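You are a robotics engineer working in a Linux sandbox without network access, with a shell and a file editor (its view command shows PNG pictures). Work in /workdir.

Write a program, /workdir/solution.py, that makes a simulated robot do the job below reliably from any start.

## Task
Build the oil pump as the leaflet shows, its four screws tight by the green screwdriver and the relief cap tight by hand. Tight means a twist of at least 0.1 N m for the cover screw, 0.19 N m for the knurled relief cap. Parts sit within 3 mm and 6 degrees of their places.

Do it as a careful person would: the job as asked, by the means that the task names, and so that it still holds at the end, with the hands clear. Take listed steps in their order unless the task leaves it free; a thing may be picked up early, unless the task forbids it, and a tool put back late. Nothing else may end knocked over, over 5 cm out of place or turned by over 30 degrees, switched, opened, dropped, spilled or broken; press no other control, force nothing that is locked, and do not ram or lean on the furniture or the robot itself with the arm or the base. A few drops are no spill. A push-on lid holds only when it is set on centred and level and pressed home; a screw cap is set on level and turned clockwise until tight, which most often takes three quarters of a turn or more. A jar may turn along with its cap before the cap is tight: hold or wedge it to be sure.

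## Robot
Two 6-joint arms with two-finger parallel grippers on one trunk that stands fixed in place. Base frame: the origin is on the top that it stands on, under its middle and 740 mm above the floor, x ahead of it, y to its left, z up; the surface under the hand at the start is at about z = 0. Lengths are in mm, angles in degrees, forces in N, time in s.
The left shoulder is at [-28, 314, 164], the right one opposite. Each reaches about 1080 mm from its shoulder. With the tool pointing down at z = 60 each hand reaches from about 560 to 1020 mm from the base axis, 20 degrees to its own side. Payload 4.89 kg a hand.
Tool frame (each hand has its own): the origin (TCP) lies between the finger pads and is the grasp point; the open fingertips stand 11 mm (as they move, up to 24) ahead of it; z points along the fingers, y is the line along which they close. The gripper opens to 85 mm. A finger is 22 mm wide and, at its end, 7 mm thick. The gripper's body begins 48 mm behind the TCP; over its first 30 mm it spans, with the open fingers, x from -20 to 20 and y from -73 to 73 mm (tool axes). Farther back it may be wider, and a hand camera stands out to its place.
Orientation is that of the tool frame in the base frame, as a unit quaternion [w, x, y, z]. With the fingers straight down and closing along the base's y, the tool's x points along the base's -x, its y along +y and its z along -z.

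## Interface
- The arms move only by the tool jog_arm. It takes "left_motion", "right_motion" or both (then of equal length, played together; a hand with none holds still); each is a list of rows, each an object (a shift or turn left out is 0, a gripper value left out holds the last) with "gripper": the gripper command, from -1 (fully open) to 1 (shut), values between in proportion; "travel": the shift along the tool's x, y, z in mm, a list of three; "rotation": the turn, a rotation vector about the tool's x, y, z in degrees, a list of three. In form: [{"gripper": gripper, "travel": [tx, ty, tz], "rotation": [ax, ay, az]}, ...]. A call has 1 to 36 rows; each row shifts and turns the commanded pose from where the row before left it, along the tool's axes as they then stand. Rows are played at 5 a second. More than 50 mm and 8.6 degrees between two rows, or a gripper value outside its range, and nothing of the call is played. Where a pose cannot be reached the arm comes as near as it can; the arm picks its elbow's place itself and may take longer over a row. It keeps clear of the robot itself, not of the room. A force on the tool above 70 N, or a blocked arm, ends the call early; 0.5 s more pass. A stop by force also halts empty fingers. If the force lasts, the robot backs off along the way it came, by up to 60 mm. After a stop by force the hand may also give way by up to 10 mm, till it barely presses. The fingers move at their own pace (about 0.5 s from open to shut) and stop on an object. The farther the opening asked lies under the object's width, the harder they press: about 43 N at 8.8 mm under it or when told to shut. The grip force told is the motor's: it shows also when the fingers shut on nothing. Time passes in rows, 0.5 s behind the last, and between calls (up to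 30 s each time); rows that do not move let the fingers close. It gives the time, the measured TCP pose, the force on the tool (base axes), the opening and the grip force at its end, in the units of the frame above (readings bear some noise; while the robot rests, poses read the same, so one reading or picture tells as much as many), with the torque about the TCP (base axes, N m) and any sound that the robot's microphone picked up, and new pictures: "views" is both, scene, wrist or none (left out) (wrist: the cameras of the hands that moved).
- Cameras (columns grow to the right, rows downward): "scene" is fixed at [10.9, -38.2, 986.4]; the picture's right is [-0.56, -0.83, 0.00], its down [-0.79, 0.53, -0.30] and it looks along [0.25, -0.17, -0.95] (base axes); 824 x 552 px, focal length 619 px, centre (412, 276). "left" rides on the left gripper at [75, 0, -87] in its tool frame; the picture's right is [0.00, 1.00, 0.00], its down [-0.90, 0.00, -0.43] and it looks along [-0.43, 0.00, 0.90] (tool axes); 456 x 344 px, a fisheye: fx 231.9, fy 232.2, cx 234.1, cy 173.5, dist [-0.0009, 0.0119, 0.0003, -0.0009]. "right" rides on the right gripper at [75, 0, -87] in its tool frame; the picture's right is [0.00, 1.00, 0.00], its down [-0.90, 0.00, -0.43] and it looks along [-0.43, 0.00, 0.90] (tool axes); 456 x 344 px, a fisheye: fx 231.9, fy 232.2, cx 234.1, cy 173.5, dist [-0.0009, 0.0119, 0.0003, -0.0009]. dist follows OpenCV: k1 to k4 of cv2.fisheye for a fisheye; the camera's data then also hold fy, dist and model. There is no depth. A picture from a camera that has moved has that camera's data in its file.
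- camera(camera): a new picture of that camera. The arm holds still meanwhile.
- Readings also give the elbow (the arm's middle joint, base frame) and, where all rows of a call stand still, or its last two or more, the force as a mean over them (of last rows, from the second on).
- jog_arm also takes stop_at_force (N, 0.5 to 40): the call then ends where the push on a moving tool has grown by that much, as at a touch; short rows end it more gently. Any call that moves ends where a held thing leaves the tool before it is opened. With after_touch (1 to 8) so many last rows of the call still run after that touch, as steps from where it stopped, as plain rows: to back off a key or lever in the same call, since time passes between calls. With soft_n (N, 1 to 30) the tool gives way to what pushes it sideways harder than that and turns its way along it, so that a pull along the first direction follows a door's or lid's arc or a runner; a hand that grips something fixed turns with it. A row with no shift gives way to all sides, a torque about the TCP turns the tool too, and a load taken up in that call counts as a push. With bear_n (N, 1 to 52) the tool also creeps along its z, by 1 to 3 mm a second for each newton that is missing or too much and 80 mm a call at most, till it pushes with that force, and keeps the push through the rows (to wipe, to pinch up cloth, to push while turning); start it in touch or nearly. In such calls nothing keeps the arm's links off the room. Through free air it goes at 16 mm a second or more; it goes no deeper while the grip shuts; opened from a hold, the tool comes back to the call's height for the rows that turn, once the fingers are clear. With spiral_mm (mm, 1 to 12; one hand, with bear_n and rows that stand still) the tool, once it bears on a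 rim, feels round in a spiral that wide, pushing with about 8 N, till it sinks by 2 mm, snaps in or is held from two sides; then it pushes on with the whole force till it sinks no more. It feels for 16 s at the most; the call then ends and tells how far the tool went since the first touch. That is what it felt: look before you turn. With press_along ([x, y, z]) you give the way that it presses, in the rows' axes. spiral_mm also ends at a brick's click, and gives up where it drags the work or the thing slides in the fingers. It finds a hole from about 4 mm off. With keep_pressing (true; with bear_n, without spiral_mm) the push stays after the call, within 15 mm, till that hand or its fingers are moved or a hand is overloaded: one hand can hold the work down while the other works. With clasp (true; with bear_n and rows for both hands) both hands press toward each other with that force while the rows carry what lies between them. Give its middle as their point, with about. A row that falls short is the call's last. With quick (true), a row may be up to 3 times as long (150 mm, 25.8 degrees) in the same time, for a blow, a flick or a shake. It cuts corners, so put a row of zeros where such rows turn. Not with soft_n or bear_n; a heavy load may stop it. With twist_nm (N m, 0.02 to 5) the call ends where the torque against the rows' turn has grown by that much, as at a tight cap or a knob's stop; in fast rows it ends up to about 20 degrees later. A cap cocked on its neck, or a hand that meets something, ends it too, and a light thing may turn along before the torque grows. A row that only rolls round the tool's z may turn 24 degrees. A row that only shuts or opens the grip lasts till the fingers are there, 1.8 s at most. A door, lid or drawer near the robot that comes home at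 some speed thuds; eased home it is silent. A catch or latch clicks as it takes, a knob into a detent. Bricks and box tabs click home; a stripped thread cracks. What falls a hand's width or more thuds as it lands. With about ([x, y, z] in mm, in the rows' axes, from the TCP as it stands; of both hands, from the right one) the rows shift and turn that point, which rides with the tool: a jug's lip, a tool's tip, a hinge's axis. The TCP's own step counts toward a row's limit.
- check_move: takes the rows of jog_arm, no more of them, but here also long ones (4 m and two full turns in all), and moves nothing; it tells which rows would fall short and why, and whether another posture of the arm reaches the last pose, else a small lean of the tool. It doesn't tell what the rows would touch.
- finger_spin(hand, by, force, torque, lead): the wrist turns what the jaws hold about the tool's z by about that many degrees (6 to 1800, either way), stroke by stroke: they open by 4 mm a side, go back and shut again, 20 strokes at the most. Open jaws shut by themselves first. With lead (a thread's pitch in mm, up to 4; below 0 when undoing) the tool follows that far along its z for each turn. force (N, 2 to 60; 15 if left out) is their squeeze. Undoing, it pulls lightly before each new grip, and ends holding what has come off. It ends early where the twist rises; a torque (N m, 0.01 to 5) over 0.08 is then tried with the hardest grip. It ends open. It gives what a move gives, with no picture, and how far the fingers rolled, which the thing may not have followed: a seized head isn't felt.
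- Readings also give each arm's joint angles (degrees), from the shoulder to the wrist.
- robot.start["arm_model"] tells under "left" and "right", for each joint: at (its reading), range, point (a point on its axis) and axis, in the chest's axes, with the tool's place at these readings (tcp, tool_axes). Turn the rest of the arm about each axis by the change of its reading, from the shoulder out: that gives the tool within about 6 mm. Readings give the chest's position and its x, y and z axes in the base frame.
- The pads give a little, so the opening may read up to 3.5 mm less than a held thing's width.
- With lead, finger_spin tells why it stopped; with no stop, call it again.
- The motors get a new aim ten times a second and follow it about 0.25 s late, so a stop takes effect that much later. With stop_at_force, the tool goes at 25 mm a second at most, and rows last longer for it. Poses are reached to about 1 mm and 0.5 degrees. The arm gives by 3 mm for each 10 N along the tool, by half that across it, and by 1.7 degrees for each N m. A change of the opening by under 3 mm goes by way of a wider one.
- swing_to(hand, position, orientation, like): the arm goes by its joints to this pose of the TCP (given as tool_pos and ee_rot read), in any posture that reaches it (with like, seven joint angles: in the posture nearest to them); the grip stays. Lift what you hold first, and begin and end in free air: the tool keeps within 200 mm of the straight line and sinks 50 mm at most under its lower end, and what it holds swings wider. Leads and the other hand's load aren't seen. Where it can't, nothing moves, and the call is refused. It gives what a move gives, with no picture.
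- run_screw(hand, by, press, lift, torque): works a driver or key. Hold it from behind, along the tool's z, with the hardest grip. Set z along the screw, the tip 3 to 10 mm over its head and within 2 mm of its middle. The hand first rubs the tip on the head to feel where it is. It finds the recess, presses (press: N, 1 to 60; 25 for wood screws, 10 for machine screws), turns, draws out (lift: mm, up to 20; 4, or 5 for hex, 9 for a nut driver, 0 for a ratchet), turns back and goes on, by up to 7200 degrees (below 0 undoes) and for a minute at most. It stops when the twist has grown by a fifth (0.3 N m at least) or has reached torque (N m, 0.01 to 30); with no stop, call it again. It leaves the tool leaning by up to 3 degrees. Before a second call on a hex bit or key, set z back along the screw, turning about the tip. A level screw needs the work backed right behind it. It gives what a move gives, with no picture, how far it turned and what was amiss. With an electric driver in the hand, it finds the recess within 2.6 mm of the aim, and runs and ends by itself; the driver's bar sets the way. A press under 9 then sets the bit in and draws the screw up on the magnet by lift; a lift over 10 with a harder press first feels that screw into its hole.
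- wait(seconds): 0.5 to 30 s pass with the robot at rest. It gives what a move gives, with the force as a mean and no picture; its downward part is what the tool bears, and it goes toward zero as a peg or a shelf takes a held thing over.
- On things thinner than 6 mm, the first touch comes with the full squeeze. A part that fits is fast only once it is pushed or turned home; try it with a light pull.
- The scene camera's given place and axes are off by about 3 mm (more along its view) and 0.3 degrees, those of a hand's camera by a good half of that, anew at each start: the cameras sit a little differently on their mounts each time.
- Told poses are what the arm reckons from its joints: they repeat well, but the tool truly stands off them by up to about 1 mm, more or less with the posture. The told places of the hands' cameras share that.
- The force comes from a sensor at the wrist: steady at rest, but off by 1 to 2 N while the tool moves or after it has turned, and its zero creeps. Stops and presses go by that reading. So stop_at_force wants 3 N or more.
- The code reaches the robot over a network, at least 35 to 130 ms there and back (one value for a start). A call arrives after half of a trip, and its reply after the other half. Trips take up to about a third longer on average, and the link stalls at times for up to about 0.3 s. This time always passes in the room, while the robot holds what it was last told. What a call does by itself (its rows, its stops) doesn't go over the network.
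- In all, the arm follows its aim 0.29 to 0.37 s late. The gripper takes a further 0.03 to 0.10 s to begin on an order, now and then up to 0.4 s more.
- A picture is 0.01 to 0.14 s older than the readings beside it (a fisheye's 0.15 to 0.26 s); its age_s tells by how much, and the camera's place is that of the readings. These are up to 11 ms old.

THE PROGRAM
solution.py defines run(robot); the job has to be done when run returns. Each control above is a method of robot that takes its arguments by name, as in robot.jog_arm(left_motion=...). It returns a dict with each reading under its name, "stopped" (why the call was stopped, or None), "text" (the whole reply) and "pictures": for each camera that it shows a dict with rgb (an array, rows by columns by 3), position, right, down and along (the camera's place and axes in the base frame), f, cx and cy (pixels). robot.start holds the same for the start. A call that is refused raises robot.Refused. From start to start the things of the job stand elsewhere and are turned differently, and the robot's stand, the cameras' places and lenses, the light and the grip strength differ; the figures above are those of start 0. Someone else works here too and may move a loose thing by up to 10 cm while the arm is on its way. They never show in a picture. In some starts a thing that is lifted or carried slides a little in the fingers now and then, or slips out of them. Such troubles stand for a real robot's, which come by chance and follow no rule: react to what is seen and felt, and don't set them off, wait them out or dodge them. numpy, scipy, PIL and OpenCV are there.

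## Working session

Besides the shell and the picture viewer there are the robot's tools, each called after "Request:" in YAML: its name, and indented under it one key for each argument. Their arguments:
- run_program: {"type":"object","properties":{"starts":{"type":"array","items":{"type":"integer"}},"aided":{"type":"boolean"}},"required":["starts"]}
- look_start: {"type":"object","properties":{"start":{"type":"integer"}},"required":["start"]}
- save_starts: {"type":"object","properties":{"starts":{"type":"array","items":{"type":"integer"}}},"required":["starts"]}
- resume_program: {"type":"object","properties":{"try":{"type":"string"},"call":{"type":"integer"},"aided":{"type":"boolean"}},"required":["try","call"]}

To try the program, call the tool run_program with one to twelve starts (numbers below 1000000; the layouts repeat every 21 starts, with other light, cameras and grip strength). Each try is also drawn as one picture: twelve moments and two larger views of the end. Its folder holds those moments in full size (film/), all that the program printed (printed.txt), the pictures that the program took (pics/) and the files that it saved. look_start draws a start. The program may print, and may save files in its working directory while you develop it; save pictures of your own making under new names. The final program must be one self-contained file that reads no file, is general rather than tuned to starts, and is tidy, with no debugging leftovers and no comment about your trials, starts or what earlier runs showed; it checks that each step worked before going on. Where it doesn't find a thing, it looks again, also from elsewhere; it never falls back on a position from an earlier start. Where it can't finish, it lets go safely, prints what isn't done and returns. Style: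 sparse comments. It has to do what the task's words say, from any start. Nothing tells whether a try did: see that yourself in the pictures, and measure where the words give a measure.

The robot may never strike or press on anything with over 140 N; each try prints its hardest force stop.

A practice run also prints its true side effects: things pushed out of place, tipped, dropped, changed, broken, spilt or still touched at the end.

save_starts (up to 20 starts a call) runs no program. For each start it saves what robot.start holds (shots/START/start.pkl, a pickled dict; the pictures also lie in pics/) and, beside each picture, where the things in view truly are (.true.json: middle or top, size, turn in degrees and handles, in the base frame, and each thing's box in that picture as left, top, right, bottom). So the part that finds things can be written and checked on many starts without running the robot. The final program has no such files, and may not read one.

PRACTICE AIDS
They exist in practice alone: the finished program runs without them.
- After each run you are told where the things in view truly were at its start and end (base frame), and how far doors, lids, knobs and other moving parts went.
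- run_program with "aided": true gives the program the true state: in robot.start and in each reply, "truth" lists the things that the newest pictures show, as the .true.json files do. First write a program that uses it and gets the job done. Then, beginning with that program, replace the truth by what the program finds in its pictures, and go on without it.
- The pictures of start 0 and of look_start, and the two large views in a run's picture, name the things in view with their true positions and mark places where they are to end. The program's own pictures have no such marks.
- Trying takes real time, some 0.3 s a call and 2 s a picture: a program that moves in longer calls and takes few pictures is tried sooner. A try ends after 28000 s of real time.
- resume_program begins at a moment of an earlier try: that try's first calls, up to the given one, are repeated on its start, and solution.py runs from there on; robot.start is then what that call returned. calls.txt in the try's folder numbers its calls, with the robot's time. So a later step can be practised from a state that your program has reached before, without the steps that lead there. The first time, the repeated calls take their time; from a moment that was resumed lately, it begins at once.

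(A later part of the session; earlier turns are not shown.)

```bash
cd /workdir; cat src/40_robot.py src/45_grasp.py
```

```text
# ---------------------------------------------------------------- moving

STAGE_WALL, STAGE_BACK = -391.0, 425.0
CRUISE = 72.0
SWEEP = np.array([1, 1, 1, 0.55, 0.55, 0.35])
POLE = Thing("pole", shift(-5, 8, 110) @ turn(Y, -13.7))
PARKS = {
    "left": [(-10, -15, 105, 90, 90, 0), (-50, -15, 105, 90, 90, 0), (-10, -25, 75, 50, 90, 0)],
    "right": [(pan, lift, bend, lift + bend, 90, 0) for lift, bend in ((-22, 95), (-20, 55), (0, 35))
              for pan in range(-150, 151, 15)],
}


def height(T, balls):
    """How high the lowest of the balls stands, for each tool pose."""
    return (T[..., 2, :3] @ balls[:, :3].T - balls[:, 3]).min(-1) + T[..., 2, 3]


class Rig:
    """The robot in its room: what stands where, and collision-free motion."""

    def __init__(self, robot):
        self.robot = robot
        self.read(robot.start)
        self.aim = {h: self.tool(h) for h in HANDS}
        self.opening = dict.fromkeys(HANDS, 85.0)
        self.load = dict.fromkeys(HANDS)
        self.things = [Thing("trunk", pose()), POLE]
        self.station = None
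        self.flops, self.lost = [], {}
        self.driver_home = None
        self.meeting, self.missed_meetings = 0, collections.Counter()
        self.balked = {h: [] for h in HANDS}
        self.mount = {h: pose() for h in HANDS}
        self.random = np.random.default_rng(0)

    def read(self, reply):
        self.now = reply
        return reply

    def work(self, hand, reply):
        """Takes in the reply to a call in which the hand has moved by itself."""
        self.read(reply)
        self.aim[hand] = self.tool(hand)
        if self.load[hand] is None:
            self.opening[hand] = self.gap(hand)
        return reply

    def tool(self, hand):
        w, x, y, z = self.now[hand + "_ee_rot"]
        return pose(self.now[hand + "_tool_pos"], Rotation.from_quat([x, y, z, w]).as_matrix())

    def q(self, hand):
        return np.delete(np.array(self.now[hand + "_joint angles"], float), 2)

    def gap(self, hand):
        return self.now[hand + "_finger_gap"]

    def force(self, hand):
        return np.array(self.now[hand + "_wrist_force"], float)

    def torque(self, hand):
        return np.array(self.now[hand + "_ft_torque"], float)

    def hand_balls(self, hand, gap=None, load=True):
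        """The gripper and its load; load is a (thing, pose in the tool) pair, or True for the present one."""
        balls = gripper_balls(self.gap(hand) if gap is None else gap)
        load = self.load[hand] if load is True else load
        if load:
            skin = carry(load[1], load[0].skin(10))
            balls = np.vstack([balls, np.c_[skin, np.zeros((len(skin), 2))]])
        return balls

    def room_distance(self, points, skip=(), reach=110.0):
        p = carry(inv(self.station), points)
        d = np.minimum(p[..., 2], np.minimum(p[..., 1] - STAGE_WALL, STAGE_BACK - p[..., 0]))
        held = [load[0] for load in self.load.values() if load]
        for thing in self.things:
            if thing not in skip and thing not in held:
                local = carry(inv(thing.T), points)
                near = ((local > thing.low - reach) & (local < thing.high + reach)).all(-1)
                d[near] = np.minimum(d[near], thing.distance(points[near]))
        return d

    def clearance(self, hand, q, balls, skip=(), other="now"):
        """Spare room (mm) per posture. other: the other arm's joints, "now", or None for its foot alone."""
        q = np.atleast_2d(q)
        spare = np.full(len(q), -99.0)
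        valid = np.flatnonzero(np.isfinite(q).all(1))
        for part in np.array_split(valid, len(valid) // 300 + 1) if len(valid) else ():
            T, capsules = links(hand, q[part])
            grip = balls[:, :3] @ T[:, :3, :3].transpose(0, 2, 1) + T[:, None, :3, 3]
            arm, radii = link_balls(capsules)
            worst = [(self.room_distance(grip, skip, 65) - balls[:, 3] - balls[:, 4]).min(1),
                     (self.room_distance(arm, skip, 100) - radii - 12).min(1),
                     (arm[:, :15, 1] - self.station[1, 3] - STAGE_WALL - radii[:15] - 36).min(1),
                     (capsule_distance(grip, capsules[:4] + capsules[5:6]) - balls[:, 3] - 9 - 6.5 * balls[:, 4]).min(1),
                     (capsule_distance(grip, capsules[1:3]) - balls[:, 3] - 26).min(1),
                     (capsule_distance(arm[:, -12:], capsules[:4]) - radii[-12:] - 9).min(1),
                     POLE.distance(capsules[5][0]) - 100,
                     3 * (norm((T[:, :3, 3] - TOOL * T[:, :3, 2] - SHOULDER * MIRROR[hand])[:, :2]) - 146)]
            points = np.concatenate([grip, arm], 1)
            sizes = np.r_[balls[:, 3], radii]
            berth = sizes + np.r_[20 + 6 * balls[:, 4], 39 + 0 * radii]
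            mate = OTHER[hand]
            mate_T, mate_links = links(mate, self.q(mate) if other is None or isinstance(other, str) else other)
            worst.append((capsule_distance(points, mate_links[:2 if other is None else None]) - berth).min(1))
            if other is not None:
                held = self.hand_balls(mate)
                spots, reach = carry(mate_T[0], held[:, :3]), np.where(held[:, 3] > 0, held[:, 3] + 30, 12)
                near = norm(points - mate_T[0, :3, 3]) < 280
                d = np.full(near.shape, 150.0)
                d[near] = (cdist(points[near], spots) - reach).min(1)
                worst.append((d - sizes).min(1))
            worst += [(norm(q[part] - bad) - 7) * 3 for bad in self.balked[hand]]
            spare[part] = np.min(worst, 0)
        return spare

    def route(self, hand, goal, tries, margin):
        """Joint-space waypoints to goal, found by growing a tree from either end, or None."""
        start, balls = self.q(hand), self.hand_balls(hand)
        ends = links(hand, [start, goal])[0]
        ends_spare, ends_height = self.clearance(hand, [start, goal], balls), height(ends, balls)

        def advance(a, b):
            q = np.linspace(a, b, int(np.abs((b - a) * SWEEP).max() / 1.2) + 2)
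            T = links(hand, q)[0]
            away = norm(T[:, None, :3, 3] - ends[:, :3, 3])
            free = height(T, balls) >= np.minimum(CRUISE, (ends_height - 3 + 0.2 * away).min(1))
            need = np.minimum(margin, (np.minimum(ends_spare, margin) - 1.5 + 0.06 * away).min(1))
            for part in np.array_split(np.arange(len(q)), len(q) // 16 + 1):
                free[part] &= self.clearance(hand, q[part], balls) >= need[part]
                if not free[part].all():
                    return q[max(free.argmin() - 3, 0)]
            return b

        def grow(tree, q):
            node = min(tree, key=lambda way: norm((way[-1] - q) * SWEEP))
            end = advance(node[-1], q)
            if end is q or norm(end - node[-1]) > 3:
                node = node + [end]
                tree.append(node)
            return node

        if advance(start, goal) is goal:
            return [start, goal]
        trees = [[[start]], [[goal]]]
        for attempt in range(tries):
            side = attempt % 2
            stray = self.random.uniform(0.1, min(0.3 + attempt / 40, 2)) * self.random.normal(0, [30, 14, 18, 15, 14, 40])
            stray[3] += stray[1] + stray[2]
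            mix = np.clip(self.random.uniform(-0.4, 1.4, 3), 0, 1)[[0, 1, 1, 1, 2, 2]]
            q = np.clip(start + mix * (goal - start) + stray, JOINT_LOW, JOINT_HIGH)
            if attempt < 14:
                q = joints(hand, shift(z=60 * (attempt // 2 + 1)) @ ends[side])[0]
            if np.isfinite(q).all():
                half = grow(trees[side], q)
                rest = grow(trees[1 - side], half[-1])
                if rest[-1] is half[-1]:
                    path = (half + rest[-2::-1])[::1 - 2 * side]
                    for i in itertools.takewhile(lambda i: i < len(path) - 2, itertools.count()):
                        far = (k for k in range(len(path) - 1, i + 1, -1) if advance(path[i], path[k]) is path[k])
                        del path[i + 1:next(far, i + 1)]
                    return path
        return None

    def play(self, hand, poses, opening=None, **options):
        """Runs through tool poses, a row each."""
        if opening is not None:
            self.opening[hand] = float(np.clip(opening, 0, 85))
        rows, at = [], self.aim[hand]
        for T in poses:
            start, whole = at, inv(at) @ T
            n = int(max(norm(whole[:3, 3]) / 48, norm(rotvec(whole)) / 8.3)) + 1
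            for to in (between(start, T, (i + 1) / n) for i in range(n)):
                step, at = inv(at) @ to, to
                rows.append({"gripper": 1 - self.opening[hand] / 42.5,
                             "travel": step[:3, 3].tolist(), "rotation": rotvec(step).tolist()})
        for i in range(0, len(rows), 36):
            reply = self.read(self.robot.jog_arm(**{hand + "_motion": rows[i:i + 36]}, **options))
            if reply["stopped"]:
                break
        now = self.tool(hand)
        if reply["stopped"]:
            at = now
        elif "bear_n" in options:
            at = now @ pose(np.array(options.get("press_along", Z)) * 0.3 * options["bear_n"])
        else:
            miss = inv(at) @ now
            at = between(at, now, 1.0 if norm(miss[:3, 3]) > 3 or norm(rotvec(miss)) > 2 else 0.25)
        self.aim[hand] = at
        return reply

    def line(self, hand, T, step=40.0, **options):
        A = self.aim[hand]
        n = int(max(norm(T[:3, 3] - A[:3, 3]) / step, norm(rotvec(inv(A) @ T)) / 7)) + 1
        return self.play(hand, [between(A, T, (i + 1) / n) for i in range(n)], **options)

    def run_to(self, hand, poses, **options):
        reply = self.play(hand, poses, **options)
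        if reply["stopped"]:
            raise Setback("stopped on the way: " + reply["stopped"])

    def glide(self, hand, T, step=20.0, **options):
        """A straight move that has to arrive."""
        reply = self.line(hand, T, step, **options)
        if reply["stopped"] or not self.reached(hand, T, 4):
            raise Setback("a straight move ended early: " + (reply["stopped"] or "out of reach"))

    def reached(self, hand, T, slack):
        miss = inv(self.tool(hand)) @ T
        return norm(miss[:3, 3]) < slack and norm(rotvec(miss)) < slack / 2

    def set_opening(self, hand, opening):
        return self.play(hand, [self.aim[hand]] * 2, opening)

    def follow(self, hand, path):
        for a, b in zip(path, path[1:]):
            T = links(hand, np.linspace(a, b, 101))[0]
            turns = Rotation.from_matrix(T[:-1, :3, :3].transpose(0, 2, 1) @ T[1:, :3, :3]).magnitude()
            effort = np.maximum(norm(np.diff(T[:, :3, 3], axis=0)) / 36, np.degrees(turns) / 7.2)
            total = np.r_[0, np.cumsum(effort)]
            marks = np.interp(np.linspace(0, total[-1], int(total[-1]) + 2)[1:], total, np.linspace(0, 1, 101))
            self.run_to(hand, links(hand, a + marks[:, None] * (b - a))[0])
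            if not self.reached(hand, T[-1], 8):
                self.shun(hand, b)
                return False
        return True

    def shun(self, hand, goal):
        """Remembers where the arm would not go on toward these joint angles."""
        left = np.nan_to_num(goal - self.q(hand))
        self.balked[hand].append(self.q(hand) + min(norm(left) + 3, 9) * unit(left))

    def park_for(self, hand, postures, balls, skip=()):
        """Postures of the other arm that leave room for these postures of hand, the nearest first."""
        mate = OTHER[hand]
        parks = np.array(PARKS[mate], float)
        parks = parks[self.clearance(mate, parks, self.hand_balls(mate), other=None) > 15]
        parks = [self.q(mate)] + sorted(parks, key=lambda q: norm((q - self.q(mate))[:3]))
        alone, tight = self.clearance(hand, postures, balls, skip, None), []
        for park in parks:
            spare = self.clearance(hand, postures, balls, skip, park) + 0.5
            if (spare >= np.minimum(alone, 20)).all():
                yield park
            elif (spare >= np.minimum(alone, 0)).all():
                tight.append((spare.sum(), park))
        yield from (park for _, park in sorted(tight, key=lambda t: -t[0]))

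    def way_for(self, hand, poses, skip=(), opening=20):
        """Whether the other arm can make room for these tool poses."""
        return next(self.park_for(hand, joints(hand, np.array(poses)), gripper_balls(opening), skip), None) is not None

    def travel(self, hand, goal, tries):
        for _ in range(4):
            path = self.clearance(hand, goal, self.hand_balls(hand))[0] > -6 and (
                self.route(hand, goal, tries // 3, 14) or self.route(hand, goal, tries, 6))
            if not path:
                break
            if self.follow(hand, path):
                return True
        return False

    def go(self, hand, T, then=(), skip=()):
        """Moves through free air to T; the other arm makes way for it and for the poses that follow."""
        postures = joints(hand, np.array([T, *then]))
        if not np.isfinite(postures).all():
            raise Setback("out of reach")
        mate = OTHER[hand]
        for park in itertools.islice(self.park_for(hand, postures, self.hand_balls(hand), skip), 5):
            if norm(park - self.q(mate)) > 1 and not self.travel(mate, park, 120):
                self.park(hand)
                if not self.travel(mate, park, 300):
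                    continue
            if self.travel(hand, postures[0], 250):
                return
        raise Setback("no free way")

    def park(self, hand):
        parks = np.array(PARKS[hand], float)
        parks = parks[self.clearance(hand, parks, self.hand_balls(hand)) > 15]
        return any(self.travel(hand, q, 150) for q in sorted(parks, key=lambda q: norm((q - self.q(hand))[:3]))[:3])


# ---------------------------------------------------------------- grasps

PLATES, GEARS = ("housing", "cover"), ("drive", "idler")
# Where a part can be held: width, height of upright fingertips, highest middle of a leaning grip, and cost.
HOLDS = {
    "dowel": [(8, 22, 33, 0)], "bush": [(25, 13.5, 16, 0)], "screw": [(11, 32, 38, 0), (6, 14, 20, 6)],
    "drive": [(12, 46, 58, 0), (12, 36, 44, 3), (37, 14, 20, 7)], "idler": [(12, 35, 43, 0), (37, 14, 20, 7)],
    "piston": [(14, 12, 17, 0), (14, 6, 11, 5)], "spring": [(13, 14, 20, 0), (13, 6, 13, 5)],
    "cap": [(32, 16, 30, 0), (32, 27, 32, 2)], "housing": [(58, 4, 13, 0), (58, 10, 15, 1)],
    "cover": [(58, 3, 9, 0), (58, 7, 10, 2)],
    "driver": [(33, 145, 156, 0), (25, 103, 114, 2), (6, 71, 82, 5), (6, 29, 40, 8)],
}
# The same from the foot's end.
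HEADSTANDS = {"bush": [(18, 11, 16, 9)], "screw": [(6, 14, 24, 9)], "cap": [(32, 16, 30, 9)],
              "drive": [(37, 42, 48, 9)], "idler": [(37, 26, 32, 9)], "driver": [(33, 40, 50, 0)]}
REVERSIBLE = ("dowel", "piston", "spring", *PLATES)
Move = collections.namedtuple("Move", "cost part hand width opening grip hold goal")


def grip_pose(width, anchor, pitch, across=0.0, bite=6.0):
    """The tool on a part's axis at anchor, leaning by pitch; the axis crosses the pads bite behind their tips."""
    return shift(z=anchor) @ turn(Y, pitch) @ DOWN @ shift(x=across, z=bite - fingertip(width))


@functools.cache
def grips(kind):
    """Groups of (cost, width, tool poses in the part's frame), the surest first."""
    groups, over = [], shift(z=Thing(kind, pose()).length) @ DOWN
    for hold in HOLDS[kind] + HEADSTANDS.get(kind, []):
        width, tips, highest, cost = hold
        first = len(groups)
        for lean in (0, 12, 24, 36) + (() if kind in PLATES else (48, 60, 69, 77, 88)):
            s, c = np.sin(np.radians(lean)), np.cos(np.radians(lean))
            anchor, pitches = min(tips + 6 * c + 11 * s, max(highest, tips + 6 * c ** 4)), {lean, -lean}
            if kind in PLATES:
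                for off in (0, 14, 28, 40):
                    poses = [shift(y=y) @ turn(Z, 90) @ grip_pose(width, anchor, p) for p in pitches for y in {off, -off}]
                    groups.append((cost + lean / 12 + off / 20 + (off / 28) ** 2, width, poses))
                if kind == "housing":
                    poses = [shift(x, y) @ turn(Z, 90) @ grip_pose(12, anchor, p)
                             for p in pitches for x in (-23, 23) for y in (-16, 16)]
                    groups.append((cost + lean / 12 + 8, 12, poses))
            else:
                groups.append((cost + lean / 12, width, [grip_pose(width, anchor, p) for p in pitches]))
                # With a corner or the edge of the pads, so that the fingers stay clear of the table.
                for across in [8 * c ** 0.5] * (lean > 20) + [0, -6] * (lean > 40):
                    poses = [grip_pose(width, anchor, p, np.sign(p) * across, 2.5) for p in pitches]
                    groups.append((cost + lean / 12 + 1.5 + abs(across) / 20, width, poses))
        if hold not in HOLDS[kind]:
            groups[first:] = [(c, w, over @ np.array(poses)) for c, w, poses in groups[first:]]

    def fits(G, width):
        balls = gripper_balls(width + 3)
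        return (Thing(kind, pose()).distance(carry(G, balls[:, :3])) > balls[:, 3]).all() or width == 12 and kind in PLATES

    groups = [(cost, width, np.array([G for G in poses if fits(G, width)])) for cost, width, poses in groups]
    return sorted((group for group in groups if len(group[2])), key=lambda group: group[0])


def spins(kind, step=15):
    return np.array([turn(Z, a) for a in range(0, 360, 180 if kind in PLATES else step)])


def raised(T, balls, level=CRUISE + 6):
    """Tool poses lifted straight up until the hand is clear of the loose parts."""
    T = np.array(T)
    T[..., 2, 3] += np.maximum(level - height(T, balls), 10)
    return T


def spare_room(rig, hand, checks, skip=()):
    """The least clearance per candidate over checks of (tool poses, balls)."""
    spare = np.full(len(checks[0][0]), 99.0)
    for poses, balls in checks:
        alive = np.flatnonzero(spare > 0)
        if len(alive):
            q = joints(hand, poses[alive])
            travel = np.nan_to_num(np.minimum(q - JOINT_LOW, JOINT_HIGH - q) * [1, 1, 3, 1, 1, 0.5]).min(1) - 2
            q[(travel < 0) | (height(poses[alive], balls) < 0)] = np.nan
            spare[alive] = np.min([spare[alive], travel, rig.clearance(hand, q, balls, skip, None)], 0)
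    return spare


def access(rig, hand, poses, width, opening, part, rise=70):
    """Clearance for coming to poses with open fingers and for lifting there with shut ones."""
    shut, wide = gripper_balls(width), gripper_balls(opening)
    back = poses @ shift(z=-35)
    checks = [(poses, wide), (poses, shut), (poses @ shift(z=-15), wide), (back, wide), (raised(back, wide), wide),
              (shift(z=25) @ poses, shut), (shift(z=rise) @ poses, shut)]
    return spare_room(rig, hand, checks, [part])


def mistrust(rig, hand, picks):
    """Extra cost for grasps that resemble ones that have failed."""
    cost = np.zeros(len(picks))
    for side, T in rig.flops:
        near = norm(picks[:, :3, 3] - T[:3, 3]) < 45
        alike = np.exp(-np.square(picks[:, :3, :3] - T[:3, :3]).sum((1, 2)))
        cost += near * (1 + (side == hand) * (1 + 6 * alike))
    return cost


def from_above(tools, level):
    """Which tool poses point down; level asks that the fingers close horizontally."""
    return np.flatnonzero((tools[:, 2, 2] < -0.2) & ((np.abs(tools[:, 2, 1]) < 0.14) | (not level)))


def thin(part, width):
    """Whether the fingertips have to feel for the surface that the part lies on."""
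    return width < 12 and angle(part.axis, Z) > 60


def plan_move(rig, part, goals, limit=99.0, step=15):
    """The surest single grasp that takes the part to one of goals, given as (cost, pose), or None."""
    best, turns, holds = None, spins(part.kind), spins(part.kind, step)
    if part.kind in REVERSIBLE:
        holds = np.vstack([holds, shift(z=part.length) @ DOWN @ holds])
    targets = np.vstack([T @ turns for _, T in goals])
    tolls = np.repeat([toll for toll, _ in goals], len(turns))
    ease = SWEEP / 400
    for cost, width, group in grips(part.kind):
        if cost > limit or best and cost >= best.cost:
            break
        for hand, grip in itertools.product(HANDS, group):
            usable = from_above(part.T @ holds @ grip, not upright(part) and part.kind not in PLATES)
            fitting = from_above(targets @ grip, True)
            picks, puts = part.T @ holds[usable] @ grip, targets[fitting] @ grip
            for spare, penalty in ((16, 0), (9, 1), (6, 3)) if len(picks) and len(puts) else ():
                take = access(rig, hand, shift(z=1.5 * thin(part, width)) @ picks, width, width + spare, part, CRUISE + 6)
                if take.max() > (2.5 if spare == 16 else 0.8):
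                    break
            else:
                continue
            put = access(rig, hand, shift(z=1.5 * thin(part, width)) @ puts, width, width + 7, part)
            if put.max() > 0.3:
                q = joints(hand, picks)
                first = 3 / (1 + np.abs(take)) + norm((q - rig.q(hand)) * ease) + mistrust(rig, hand, picks)
                first = np.where(take > 0.8, first, 999)
                way = norm((joints(hand, puts) - q[first.argmin()]) * ease)
                second = np.where(put > 0.3, 2 / (1 + np.abs(put)) + way + tolls[fitting], 999)
                total = cost + penalty + first.min() + second.min() + 0.3 * (hand == "left")
                ends = picks[first.argmin()], puts[second.argmin()]
                if (best is None or total < best.cost) and all(
                        rig.way_for(hand, [T, shift(z=70) @ T], [part], width + spare) for T in ends):
                    hold, goal = holds[usable[first.argmin()]], targets[fitting[second.argmin()]]
                    best = Move(total, part, hand, width, width + spare, grip, hold, goal)
    return best


def cheapest(moves):
    return min(filter(None, moves), key=lambda move: move.cost, default=None)
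```

```bash
cd /workdir; cat src/50_view.py src/52_edges.py src/55_look.py
```

```text
# ---------------------------------------------------------------- pictures

class View:
    """A picture with its camera's pose, and which of its pixels the robot leaves free."""

    def __init__(self, rig, picture, hand=None):
        self.hand = hand
        self.told = pose(picture["position"], np.column_stack([picture[k] for k in ("right", "down", "along")]))
        self.T = self.told @ rig.mount.get(hand, pose())
        self.focal = np.array([picture["f"], picture.get("fy", picture["f"])])
        self.centre = np.array([picture["cx"], picture["cy"]])
        self.dist = picture.get("dist")
        self.rgb = cv2.GaussianBlur(picture["rgb"], (0, 0), 0.6)
        self.shape = self.rgb.shape[:2]
        self.backdrop = None
        self.free = norm(self.pixels() - self.centre) < (1.02 * self.focal[0] if hand else 1e3)
        for side in HANDS:
            T, capsules = links(side, rig.q(side))
            balls = rig.hand_balls(side, load=None)
            if side == hand:
                balls = balls[balls[:, 2] > -90]
            arm = [[*p, r, 0] for a, b, r in capsules for p in np.linspace(a[0], b[0], int(norm(b - a)[0] / 25) + 2)]
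            balls[:, :3] = carry(T[0], balls[:, :3])
            self.free &= ~self.cover_balls(np.vstack([balls, arm]), 3.0)
            if rig.load[side]:
                hidden = np.zeros(self.shape, np.uint8)
                for outline in rims_of(rig.load[side][0].kind, 3.0):
                    self.paint(hidden, carry(T[0] @ rig.load[side][1], outline), 1)
                self.free &= hidden == 0

    @property
    def eye(self):
        return self.T[:3, 3]

    def pixels(self):
        return np.moveaxis(np.indices(self.shape, np.float32)[::-1], 0, -1)

    def project(self, points, T=None):
        T = self.T if T is None else T
        p = (points - T[:3, 3]) @ T[:3, :3]
        r = np.hypot(p[..., 0], p[..., 1]) + 1e-9
        off_axis = np.minimum(np.arctan2(r, p[..., 2]), 1.5)
        if self.dist is None:
            spread = np.tan(off_axis)
        else:
            spread = off_axis * np.polyval([*self.dist[::-1], 1], off_axis ** 2)
        return self.centre + self.focal * p[..., :2] * (spread / r)[..., None]

    def cast(self, points, level=0.0):
        """Where the lines of sight through points meet a level plane."""
        return self.eye + (points - self.eye) * (self.eye[2] - level) / np.maximum(self.eye[2] - points[..., 2:], 20)

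    def floor(self):
        """Where each pixel's line of sight meets the table."""
        flat = (self.pixels() - self.centre) / self.focal
        spread = norm(flat) + 1e-9
        off_axis = spread / np.polyval([*self.dist[::-1], 1], spread ** 2)
        rays = np.dstack([flat * (np.sin(off_axis) / spread)[..., None], np.cos(off_axis)]) @ self.T[:3, :3].T
        return self.eye + rays * self.eye[2] / np.maximum(-rays[..., 2:], 1e-3)

    def paint(self, image, points, value):
        """Fills the outline of a convex set of points."""
        points = points[angle(points - self.eye, self.T[:3, 2]) < 84]
        if len(points) > 2:
            cv2.fillConvexPoly(image, cv2.convexHull(np.int32(self.project(points) * 16)), value, shift=4)

    def sample(self, image, uv):
        flat = np.asarray(uv, np.float32).reshape(-1, 2)
        rows = np.resize(flat, (len(flat) // 1024 + 1, 1024, 2))
        values = cv2.remap(image, rows, None, cv2.INTER_LINEAR)
        return values.reshape(-1, *image.shape[2:])[:len(flat)].reshape(*uv.shape[:-1], *image.shape[2:])

    def cover_balls(self, balls, margin):
        mask = np.zeros(self.shape, np.uint8)
        to, radius = balls[:, :3] - self.eye, balls[:, 3] + margin
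        keep = (norm(to) > radius) & (angle(to, self.T[:3, 2]) < 100)
        to, half = unit(to[keep]), np.arcsin(radius[keep] / norm(to[keep]))[:, None, None]
        u = unit(np.cross(to, self.T[:3, 0] + 0.3 * self.T[:3, 1]))
        a = np.linspace(0, 2 * np.pi, 16, endpoint=False)[:, None]
        cone = np.cos(half) * to[:, None] + np.sin(half) * (np.cos(a) * u[:, None] + np.sin(a) * np.cross(to, u)[:, None])
        for outline in self.project(self.eye + cone):
            cv2.fillPoly(mask, [np.round(outline).astype(np.int32)], 1)
        return mask > 0


def lattice(low, high, step, z=0.0):
    x, y = (np.arange(a, b, step, dtype=float) for a, b in zip(low, high))
    return np.stack(np.broadcast_arrays(x[:, None], y, float(z)), -1)


def tints(rgb):
    """Brightness, red against green, and green against blue, on a log scale."""
    return np.log(rgb + np.float32(6)) @ np.array([[0.3, 1, 0], [0.5, -1, 1], [0.2, 0, -1]], np.float32)


def guess_station(views):
    """Where the red plate and the two racks stand on the green mat, and how plainly."""
    floor, stencil = lattice((0, -1100), (700, 600), 4, 10), lattice((-120, -340), (120.1, 280), 4, 3)
    plate, rack, rack2 = (Thing(k, pose()).distance(stencil) for k in ("base", "gear rack", "pin rack"))
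    fixed = np.minimum(plate, np.minimum(rack, rack2))
    ring = (plate < 0) & (Thing("base", pose()).distance(stencil + 15 * Z) > 4)
    band = (fixed > 4) & (fixed < 35)
    score = 0
    for view in views:
        tint = tints(view.rgb)
        green = (tint[..., 2] * 0.3 - tint[..., 1])[view.free & (tint[..., 0] > 3)]
        mat = np.median(tint[view.free & (tint[..., 0] > 3)][green > np.percentile(green, 85)], 0)
        tint = tint - mat
        is_mat = (tint[..., 1] < 0.11) & (np.abs(tint[..., 2]) < 0.2)
        is_red = (tint[..., 1] > 0.55) & (tint[..., 2] < 0.25)
        uv = view.project(floor)
        for mask, weights in ((2 * is_mat - 1, band - 1.0 * (fixed < 0)), (is_red, 5.0 * ring - 2 * band)):
            seen = view.sample((mask * view.free).astype(np.float32), uv)
            score = score + cv2.matchTemplate(seen, weights.astype(np.float32), cv2.TM_CCORR)
    i, j = np.unravel_index(score.argmax(), score.shape)
    rival = np.where(norm(np.moveaxis(np.indices(score.shape), 0, -1) - [i, j]) > 15, score, 0).max()
    return shift(*(floor[i, j] - stencil[0, 0])[:2]), score[i, j] - rival


# ---------------------------------------------------------------- fitting models to edges

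RAY_STEPS = np.array([1.5, 3, 5, 8, 12, 17, 23, 30, 38, 48, 60, 75])[:, None]
PROFILE = np.arange(-8, 8.1, 0.5)


def edges(thing, eye, others=()):
    """Points and directions of the edges that show from eye."""
    step = 1.2 + (thing.high - thing.low).max() / 70
    local = carry(inv(thing.T), eye)
    points, directions = [], []
    for solid in [*thing.solids, *HOLES.get(thing.kind, ())]:
        x, y, z, radius, _, half, corner = solid
        ring, normals = rim(solid, step)
        for level in {z - half, z + half}:
            points.append(ring + level * Z)
            directions.append(np.cross(Z, normals))
        to = (local - [x, y, 0]) * [1, 1, 0]
        if half and corner == radius < norm(to):
            for sign in (-1, 1):
                out = carry(turn(Z, sign * np.degrees(np.arccos(radius / norm(to)))), radius * unit(to))
                levels = np.arange(z - half + step / 2, z + half, step)[:, None]
                points.append(out + [x, y, 0] + levels * Z)
                directions.append(Z + 0 * levels)
    points, directions = carry(thing.T, np.vstack(points)), np.vstack(directions) @ thing.T[:3, :3].T
    rays = points[:, None] + RAY_STEPS * unit(eye - points)[:, None]
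    shown = thing.distance(rays).min(1) > -0.15
    for other in others:
        if other is not thing and other.distance(thing.middle) < thing.radius + 70:
            shown[shown] = other.distance(rays[shown]).min(1) > 0
    return points[shown], directions[shown]


def edge_offsets(view, points, directions, width):
    """Per edge point: its pixel and normal, the offset of the picture's edge along that, and its strength."""
    uv = view.project(points)
    along = view.project(points + 0.1 * directions) - uv
    normals = unit(along[:, ::-1] * [1, -1])
    profile = view.sample(view.rgb, uv[:, None] + PROFILE[:, None] * normals[:, None]).astype(np.float32)
    slope = norm((profile[:, 2:] - profile[:, :-2]) / (profile.mean(1, keepdims=True) + 25)) ** 2
    pull = slope * np.exp(-0.5 * (PROFILE[1:-1] / width) ** 2)
    total = pull.sum(1) + 1e-9
    offsets = pull @ PROFILE[1:-1] / total
    free = np.minimum(*(view.sample(view.free.view(np.uint8), uv + s * 2 * normals) for s in (-1, 1)))
    strength = total / width / (total / width + 0.04) * np.minimum(norm(along) / 0.1, 2) / 2
    return uv, normals, offsets, strength * free


def nudge(amounts):
    return pose(amounts[:3]) @ turn(amounts[3:])


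def edge_equations(view, thing, width, moves, others=()):
    """Weighted pixel offsets of the thing's edges, and how each of the small moves changes them."""
    points, directions = edges(thing, view.eye, others)
    if not len(points):
        return np.zeros((0, len(moves))), np.zeros(0)
    uv, normals, offsets, strength = edge_offsets(view, points, directions, width)
    weight = np.sqrt(strength / (1 + (offsets / (0.6 * width)) ** 2))
    slopes = np.stack([dot(view.project(carry(move, points)) - uv, normals) for move in moves], 1)
    return slopes * weight[:, None], offsets * weight


def solve(equations, spreads, drift):
    """The least-squares step; spreads is how far each unknown may stray, drift how far it has."""
    A, b = (np.concatenate(part) for part in zip(*equations))
    prior = 4.0 / np.square(spreads)
    return np.linalg.solve(A.T @ A + np.diag(prior), A.T @ b - prior * drift)


def calibrate(rig, views):
    """Fits the station's place and both camera mounts to the edges of the pump base."""
    steps = np.eye(6)
    spreads = np.array([30, 30, 0.5, 0.05, 0.05, 0.2] + [2, 2, 2, 0.25, 0.25, 0.25] * 2)
    rough, drift = rig.station, np.zeros(18)
    for width in (5, 5, 4, 4, 3, 3, 2, 2, 1.5, 1.5, 1.2, 1.2, 1, 1, 1, 1):
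        base, equations = Thing("base", rig.station), []
        for view in views:
            moves = [base.T @ nudge(s) @ inv(base.T) for s in steps]
            moves += [view.T @ inv(nudge(s * (view.hand == hand))) @ inv(view.T) for hand in HANDS for s in steps]
            equations.append(edge_equations(view, base, width, moves))
        drift += 1.4 * solve(equations, spreads, drift)
        rig.station = rough @ nudge(drift[:6])
        rig.mount = {hand: nudge(drift[6 * i + 6:6 * i + 12]) for i, hand in enumerate(HANDS)}
        for view in views:
            view.T = view.told @ rig.mount[view.hand]


def fit_edges(thing, views, spreads, others=(), frame=np.eye(4), widths=(2, 2, 1.5, 1.5, 1.2, 1.2, 1, 1)):
    """Moves the thing onto its edges; spreads says how far it may shift and turn about frame's axes."""
    rough, drift = thing.T, np.zeros(6)
    pivot = pose(thing.middle, frame[:3, :3])
    moves = [pivot @ nudge(step) @ inv(pivot) for step in np.eye(6)]
    for width in widths:
        drift += 1.4 * solve([edge_equations(v, thing, width, moves, others) for v in views], spreads, drift)
        thing.T = pivot @ nudge(drift) @ inv(pivot) @ rough
    return drift


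def support(thing, view, moves, others=()):
    """How plainly the view shows the thing's edges after each of the moves."""
    points, directions = edges(thing, view.eye, others)
    turns = moves[:, :3, :3].transpose(0, 2, 1)
    points = points @ turns + moves[:, None, :3, 3]
    uv = view.project(points)
    along = view.project(points + 0.1 * directions @ turns) - uv
    weight = np.minimum(norm(along) / 0.1, 2) * view.sample(view.free.view(np.uint8), uv)
    contrasts = []
    for step in (1.3 * unit(along[..., ::-1] * [1, -1]), 1.3 * unit(along)):
        a, b = (view.sample(view.rgb, uv + s * step).astype(np.float32) for s in (-1, 1))
        change = norm((a - b) / ((a + b) / 2 + 25))
        contrasts.append(change / (change + 0.2))
    return ((contrasts[0] - contrasts[1]) * weight).sum(1) / (weight.sum(1) + 10)


# ---------------------------------------------------------------- looking

SIGHT = carry(turn(Y, 7), GAZE)
LOOK_TURNS = np.array([turn(Z, yaw) @ DOWN @ turn(Y, pitch) @ turn(X, lean) for yaw in range(0, 360, 30)
                       for pitch, lean in ((0, 0), (-15, 0), (15, 0), (-30, 0), (0, -25), (0, 25), (15, -40), (15, 40))])


def snap(rig, hand):
    rig.read(rig.robot.wait(seconds=0.5))
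    return View(rig, rig.robot.camera(camera=hand)["pictures"][hand], hand)


def sees(view, point, reach):
    around = view.project(point + 14 * np.vstack([np.eye(3), -np.eye(3)]))
    to = view.eye - point
    return norm(to) < reach and angle(to, Z) < 52 and view.sample(view.free.astype(np.float32), around).min() > 0.9


def novelty(directions, known):
    """By how many degrees each direction differs from the nearest known one."""
    return angle(directions[:, None], np.array([-Z, *known])).min(1)


def look(rig, point, distance, known=(), hands=HANDS):
    """A picture of point from a side that is not yet known, or None."""
    tools = LOOK_TURNS.copy()
    backs = -tools[:, :3, :3] @ SIGHT
    tools[:, :3, 3] = point + distance * backs - tools[:, :3, :3] @ CAMERA
    sight = point + np.linspace(0.2, 0.85, 9)[:, None] * distance * backs[:, None]
    fresh = novelty(backs, known)
    usable = (fresh > 17) & (rig.room_distance(sight).min(1) > 8) & (height(tools, gripper_balls(85)) > CRUISE)
    options = []
    for rank, hand in enumerate(hands):
        q = joints(hand, tools)
        good = usable & (spare_room(rig, hand, [(tools, rig.hand_balls(hand))]) > 8)
        for i in np.flatnonzero(good):
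            capsules = links(hand, q[i])[1] + links(OTHER[hand], rig.q(OTHER[hand]))[1][:2]
            if capsule_distance(sight[i][None], capsules).min() > 15:
                travel = norm((q[i] - rig.q(hand)) * SWEEP)
                slant = abs(angle(backs[i], Z) - 28)
                options.append((min(fresh[i], 45) - 0.08 * travel - 0.6 * slant - 22 * rank, hand, tools[i]))
    for _, hand, T in sorted(options, key=lambda option: -option[0])[:3]:
        try:
            if rig.load[hand] is None and rig.opening[hand] < 85:
                rig.go(hand, T)
                if rig.clearance(hand, rig.q(hand), gripper_balls(85))[0] > 5:
                    rig.set_opening(hand, 85)
            else:
                rig.go(hand, T)
            return snap(rig, hand)
        except Setback:
            continue
    return None


def look_round(rig, point, distance, count, views=(), hands=HANDS):
    """Adds to views until count of them show point from different sides."""
    views, known = list(views), []
    for view in views:
        if sees(view, point, 1.45 * distance) and novelty((view.eye - point)[None], known)[0] > 22:
            known.append(view.eye - point)
    while len(known) < count:
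        view = look(rig, point, distance, known, hands) or look(rig, point, 1.35 * distance, known, hands)
        if view is None:
            break
        views.append(view)
        known.append(view.eye - point)
    return views


def survey_views(rig):
    views = []
    for i, y in enumerate(np.linspace(-345, 290, 7)):
        for x in np.linspace(-190, 190, 4)[::1 - i % 2 * 2]:
            point = carry(rig.station, [x, y, 20])
            if min(norm((point - SHOULDER * m)[:2]) for m in MIRROR.values()) > 95 and norm(point[:2]) > 75:
                views = look_round(rig, point, 255, 3, views)
    return views
```

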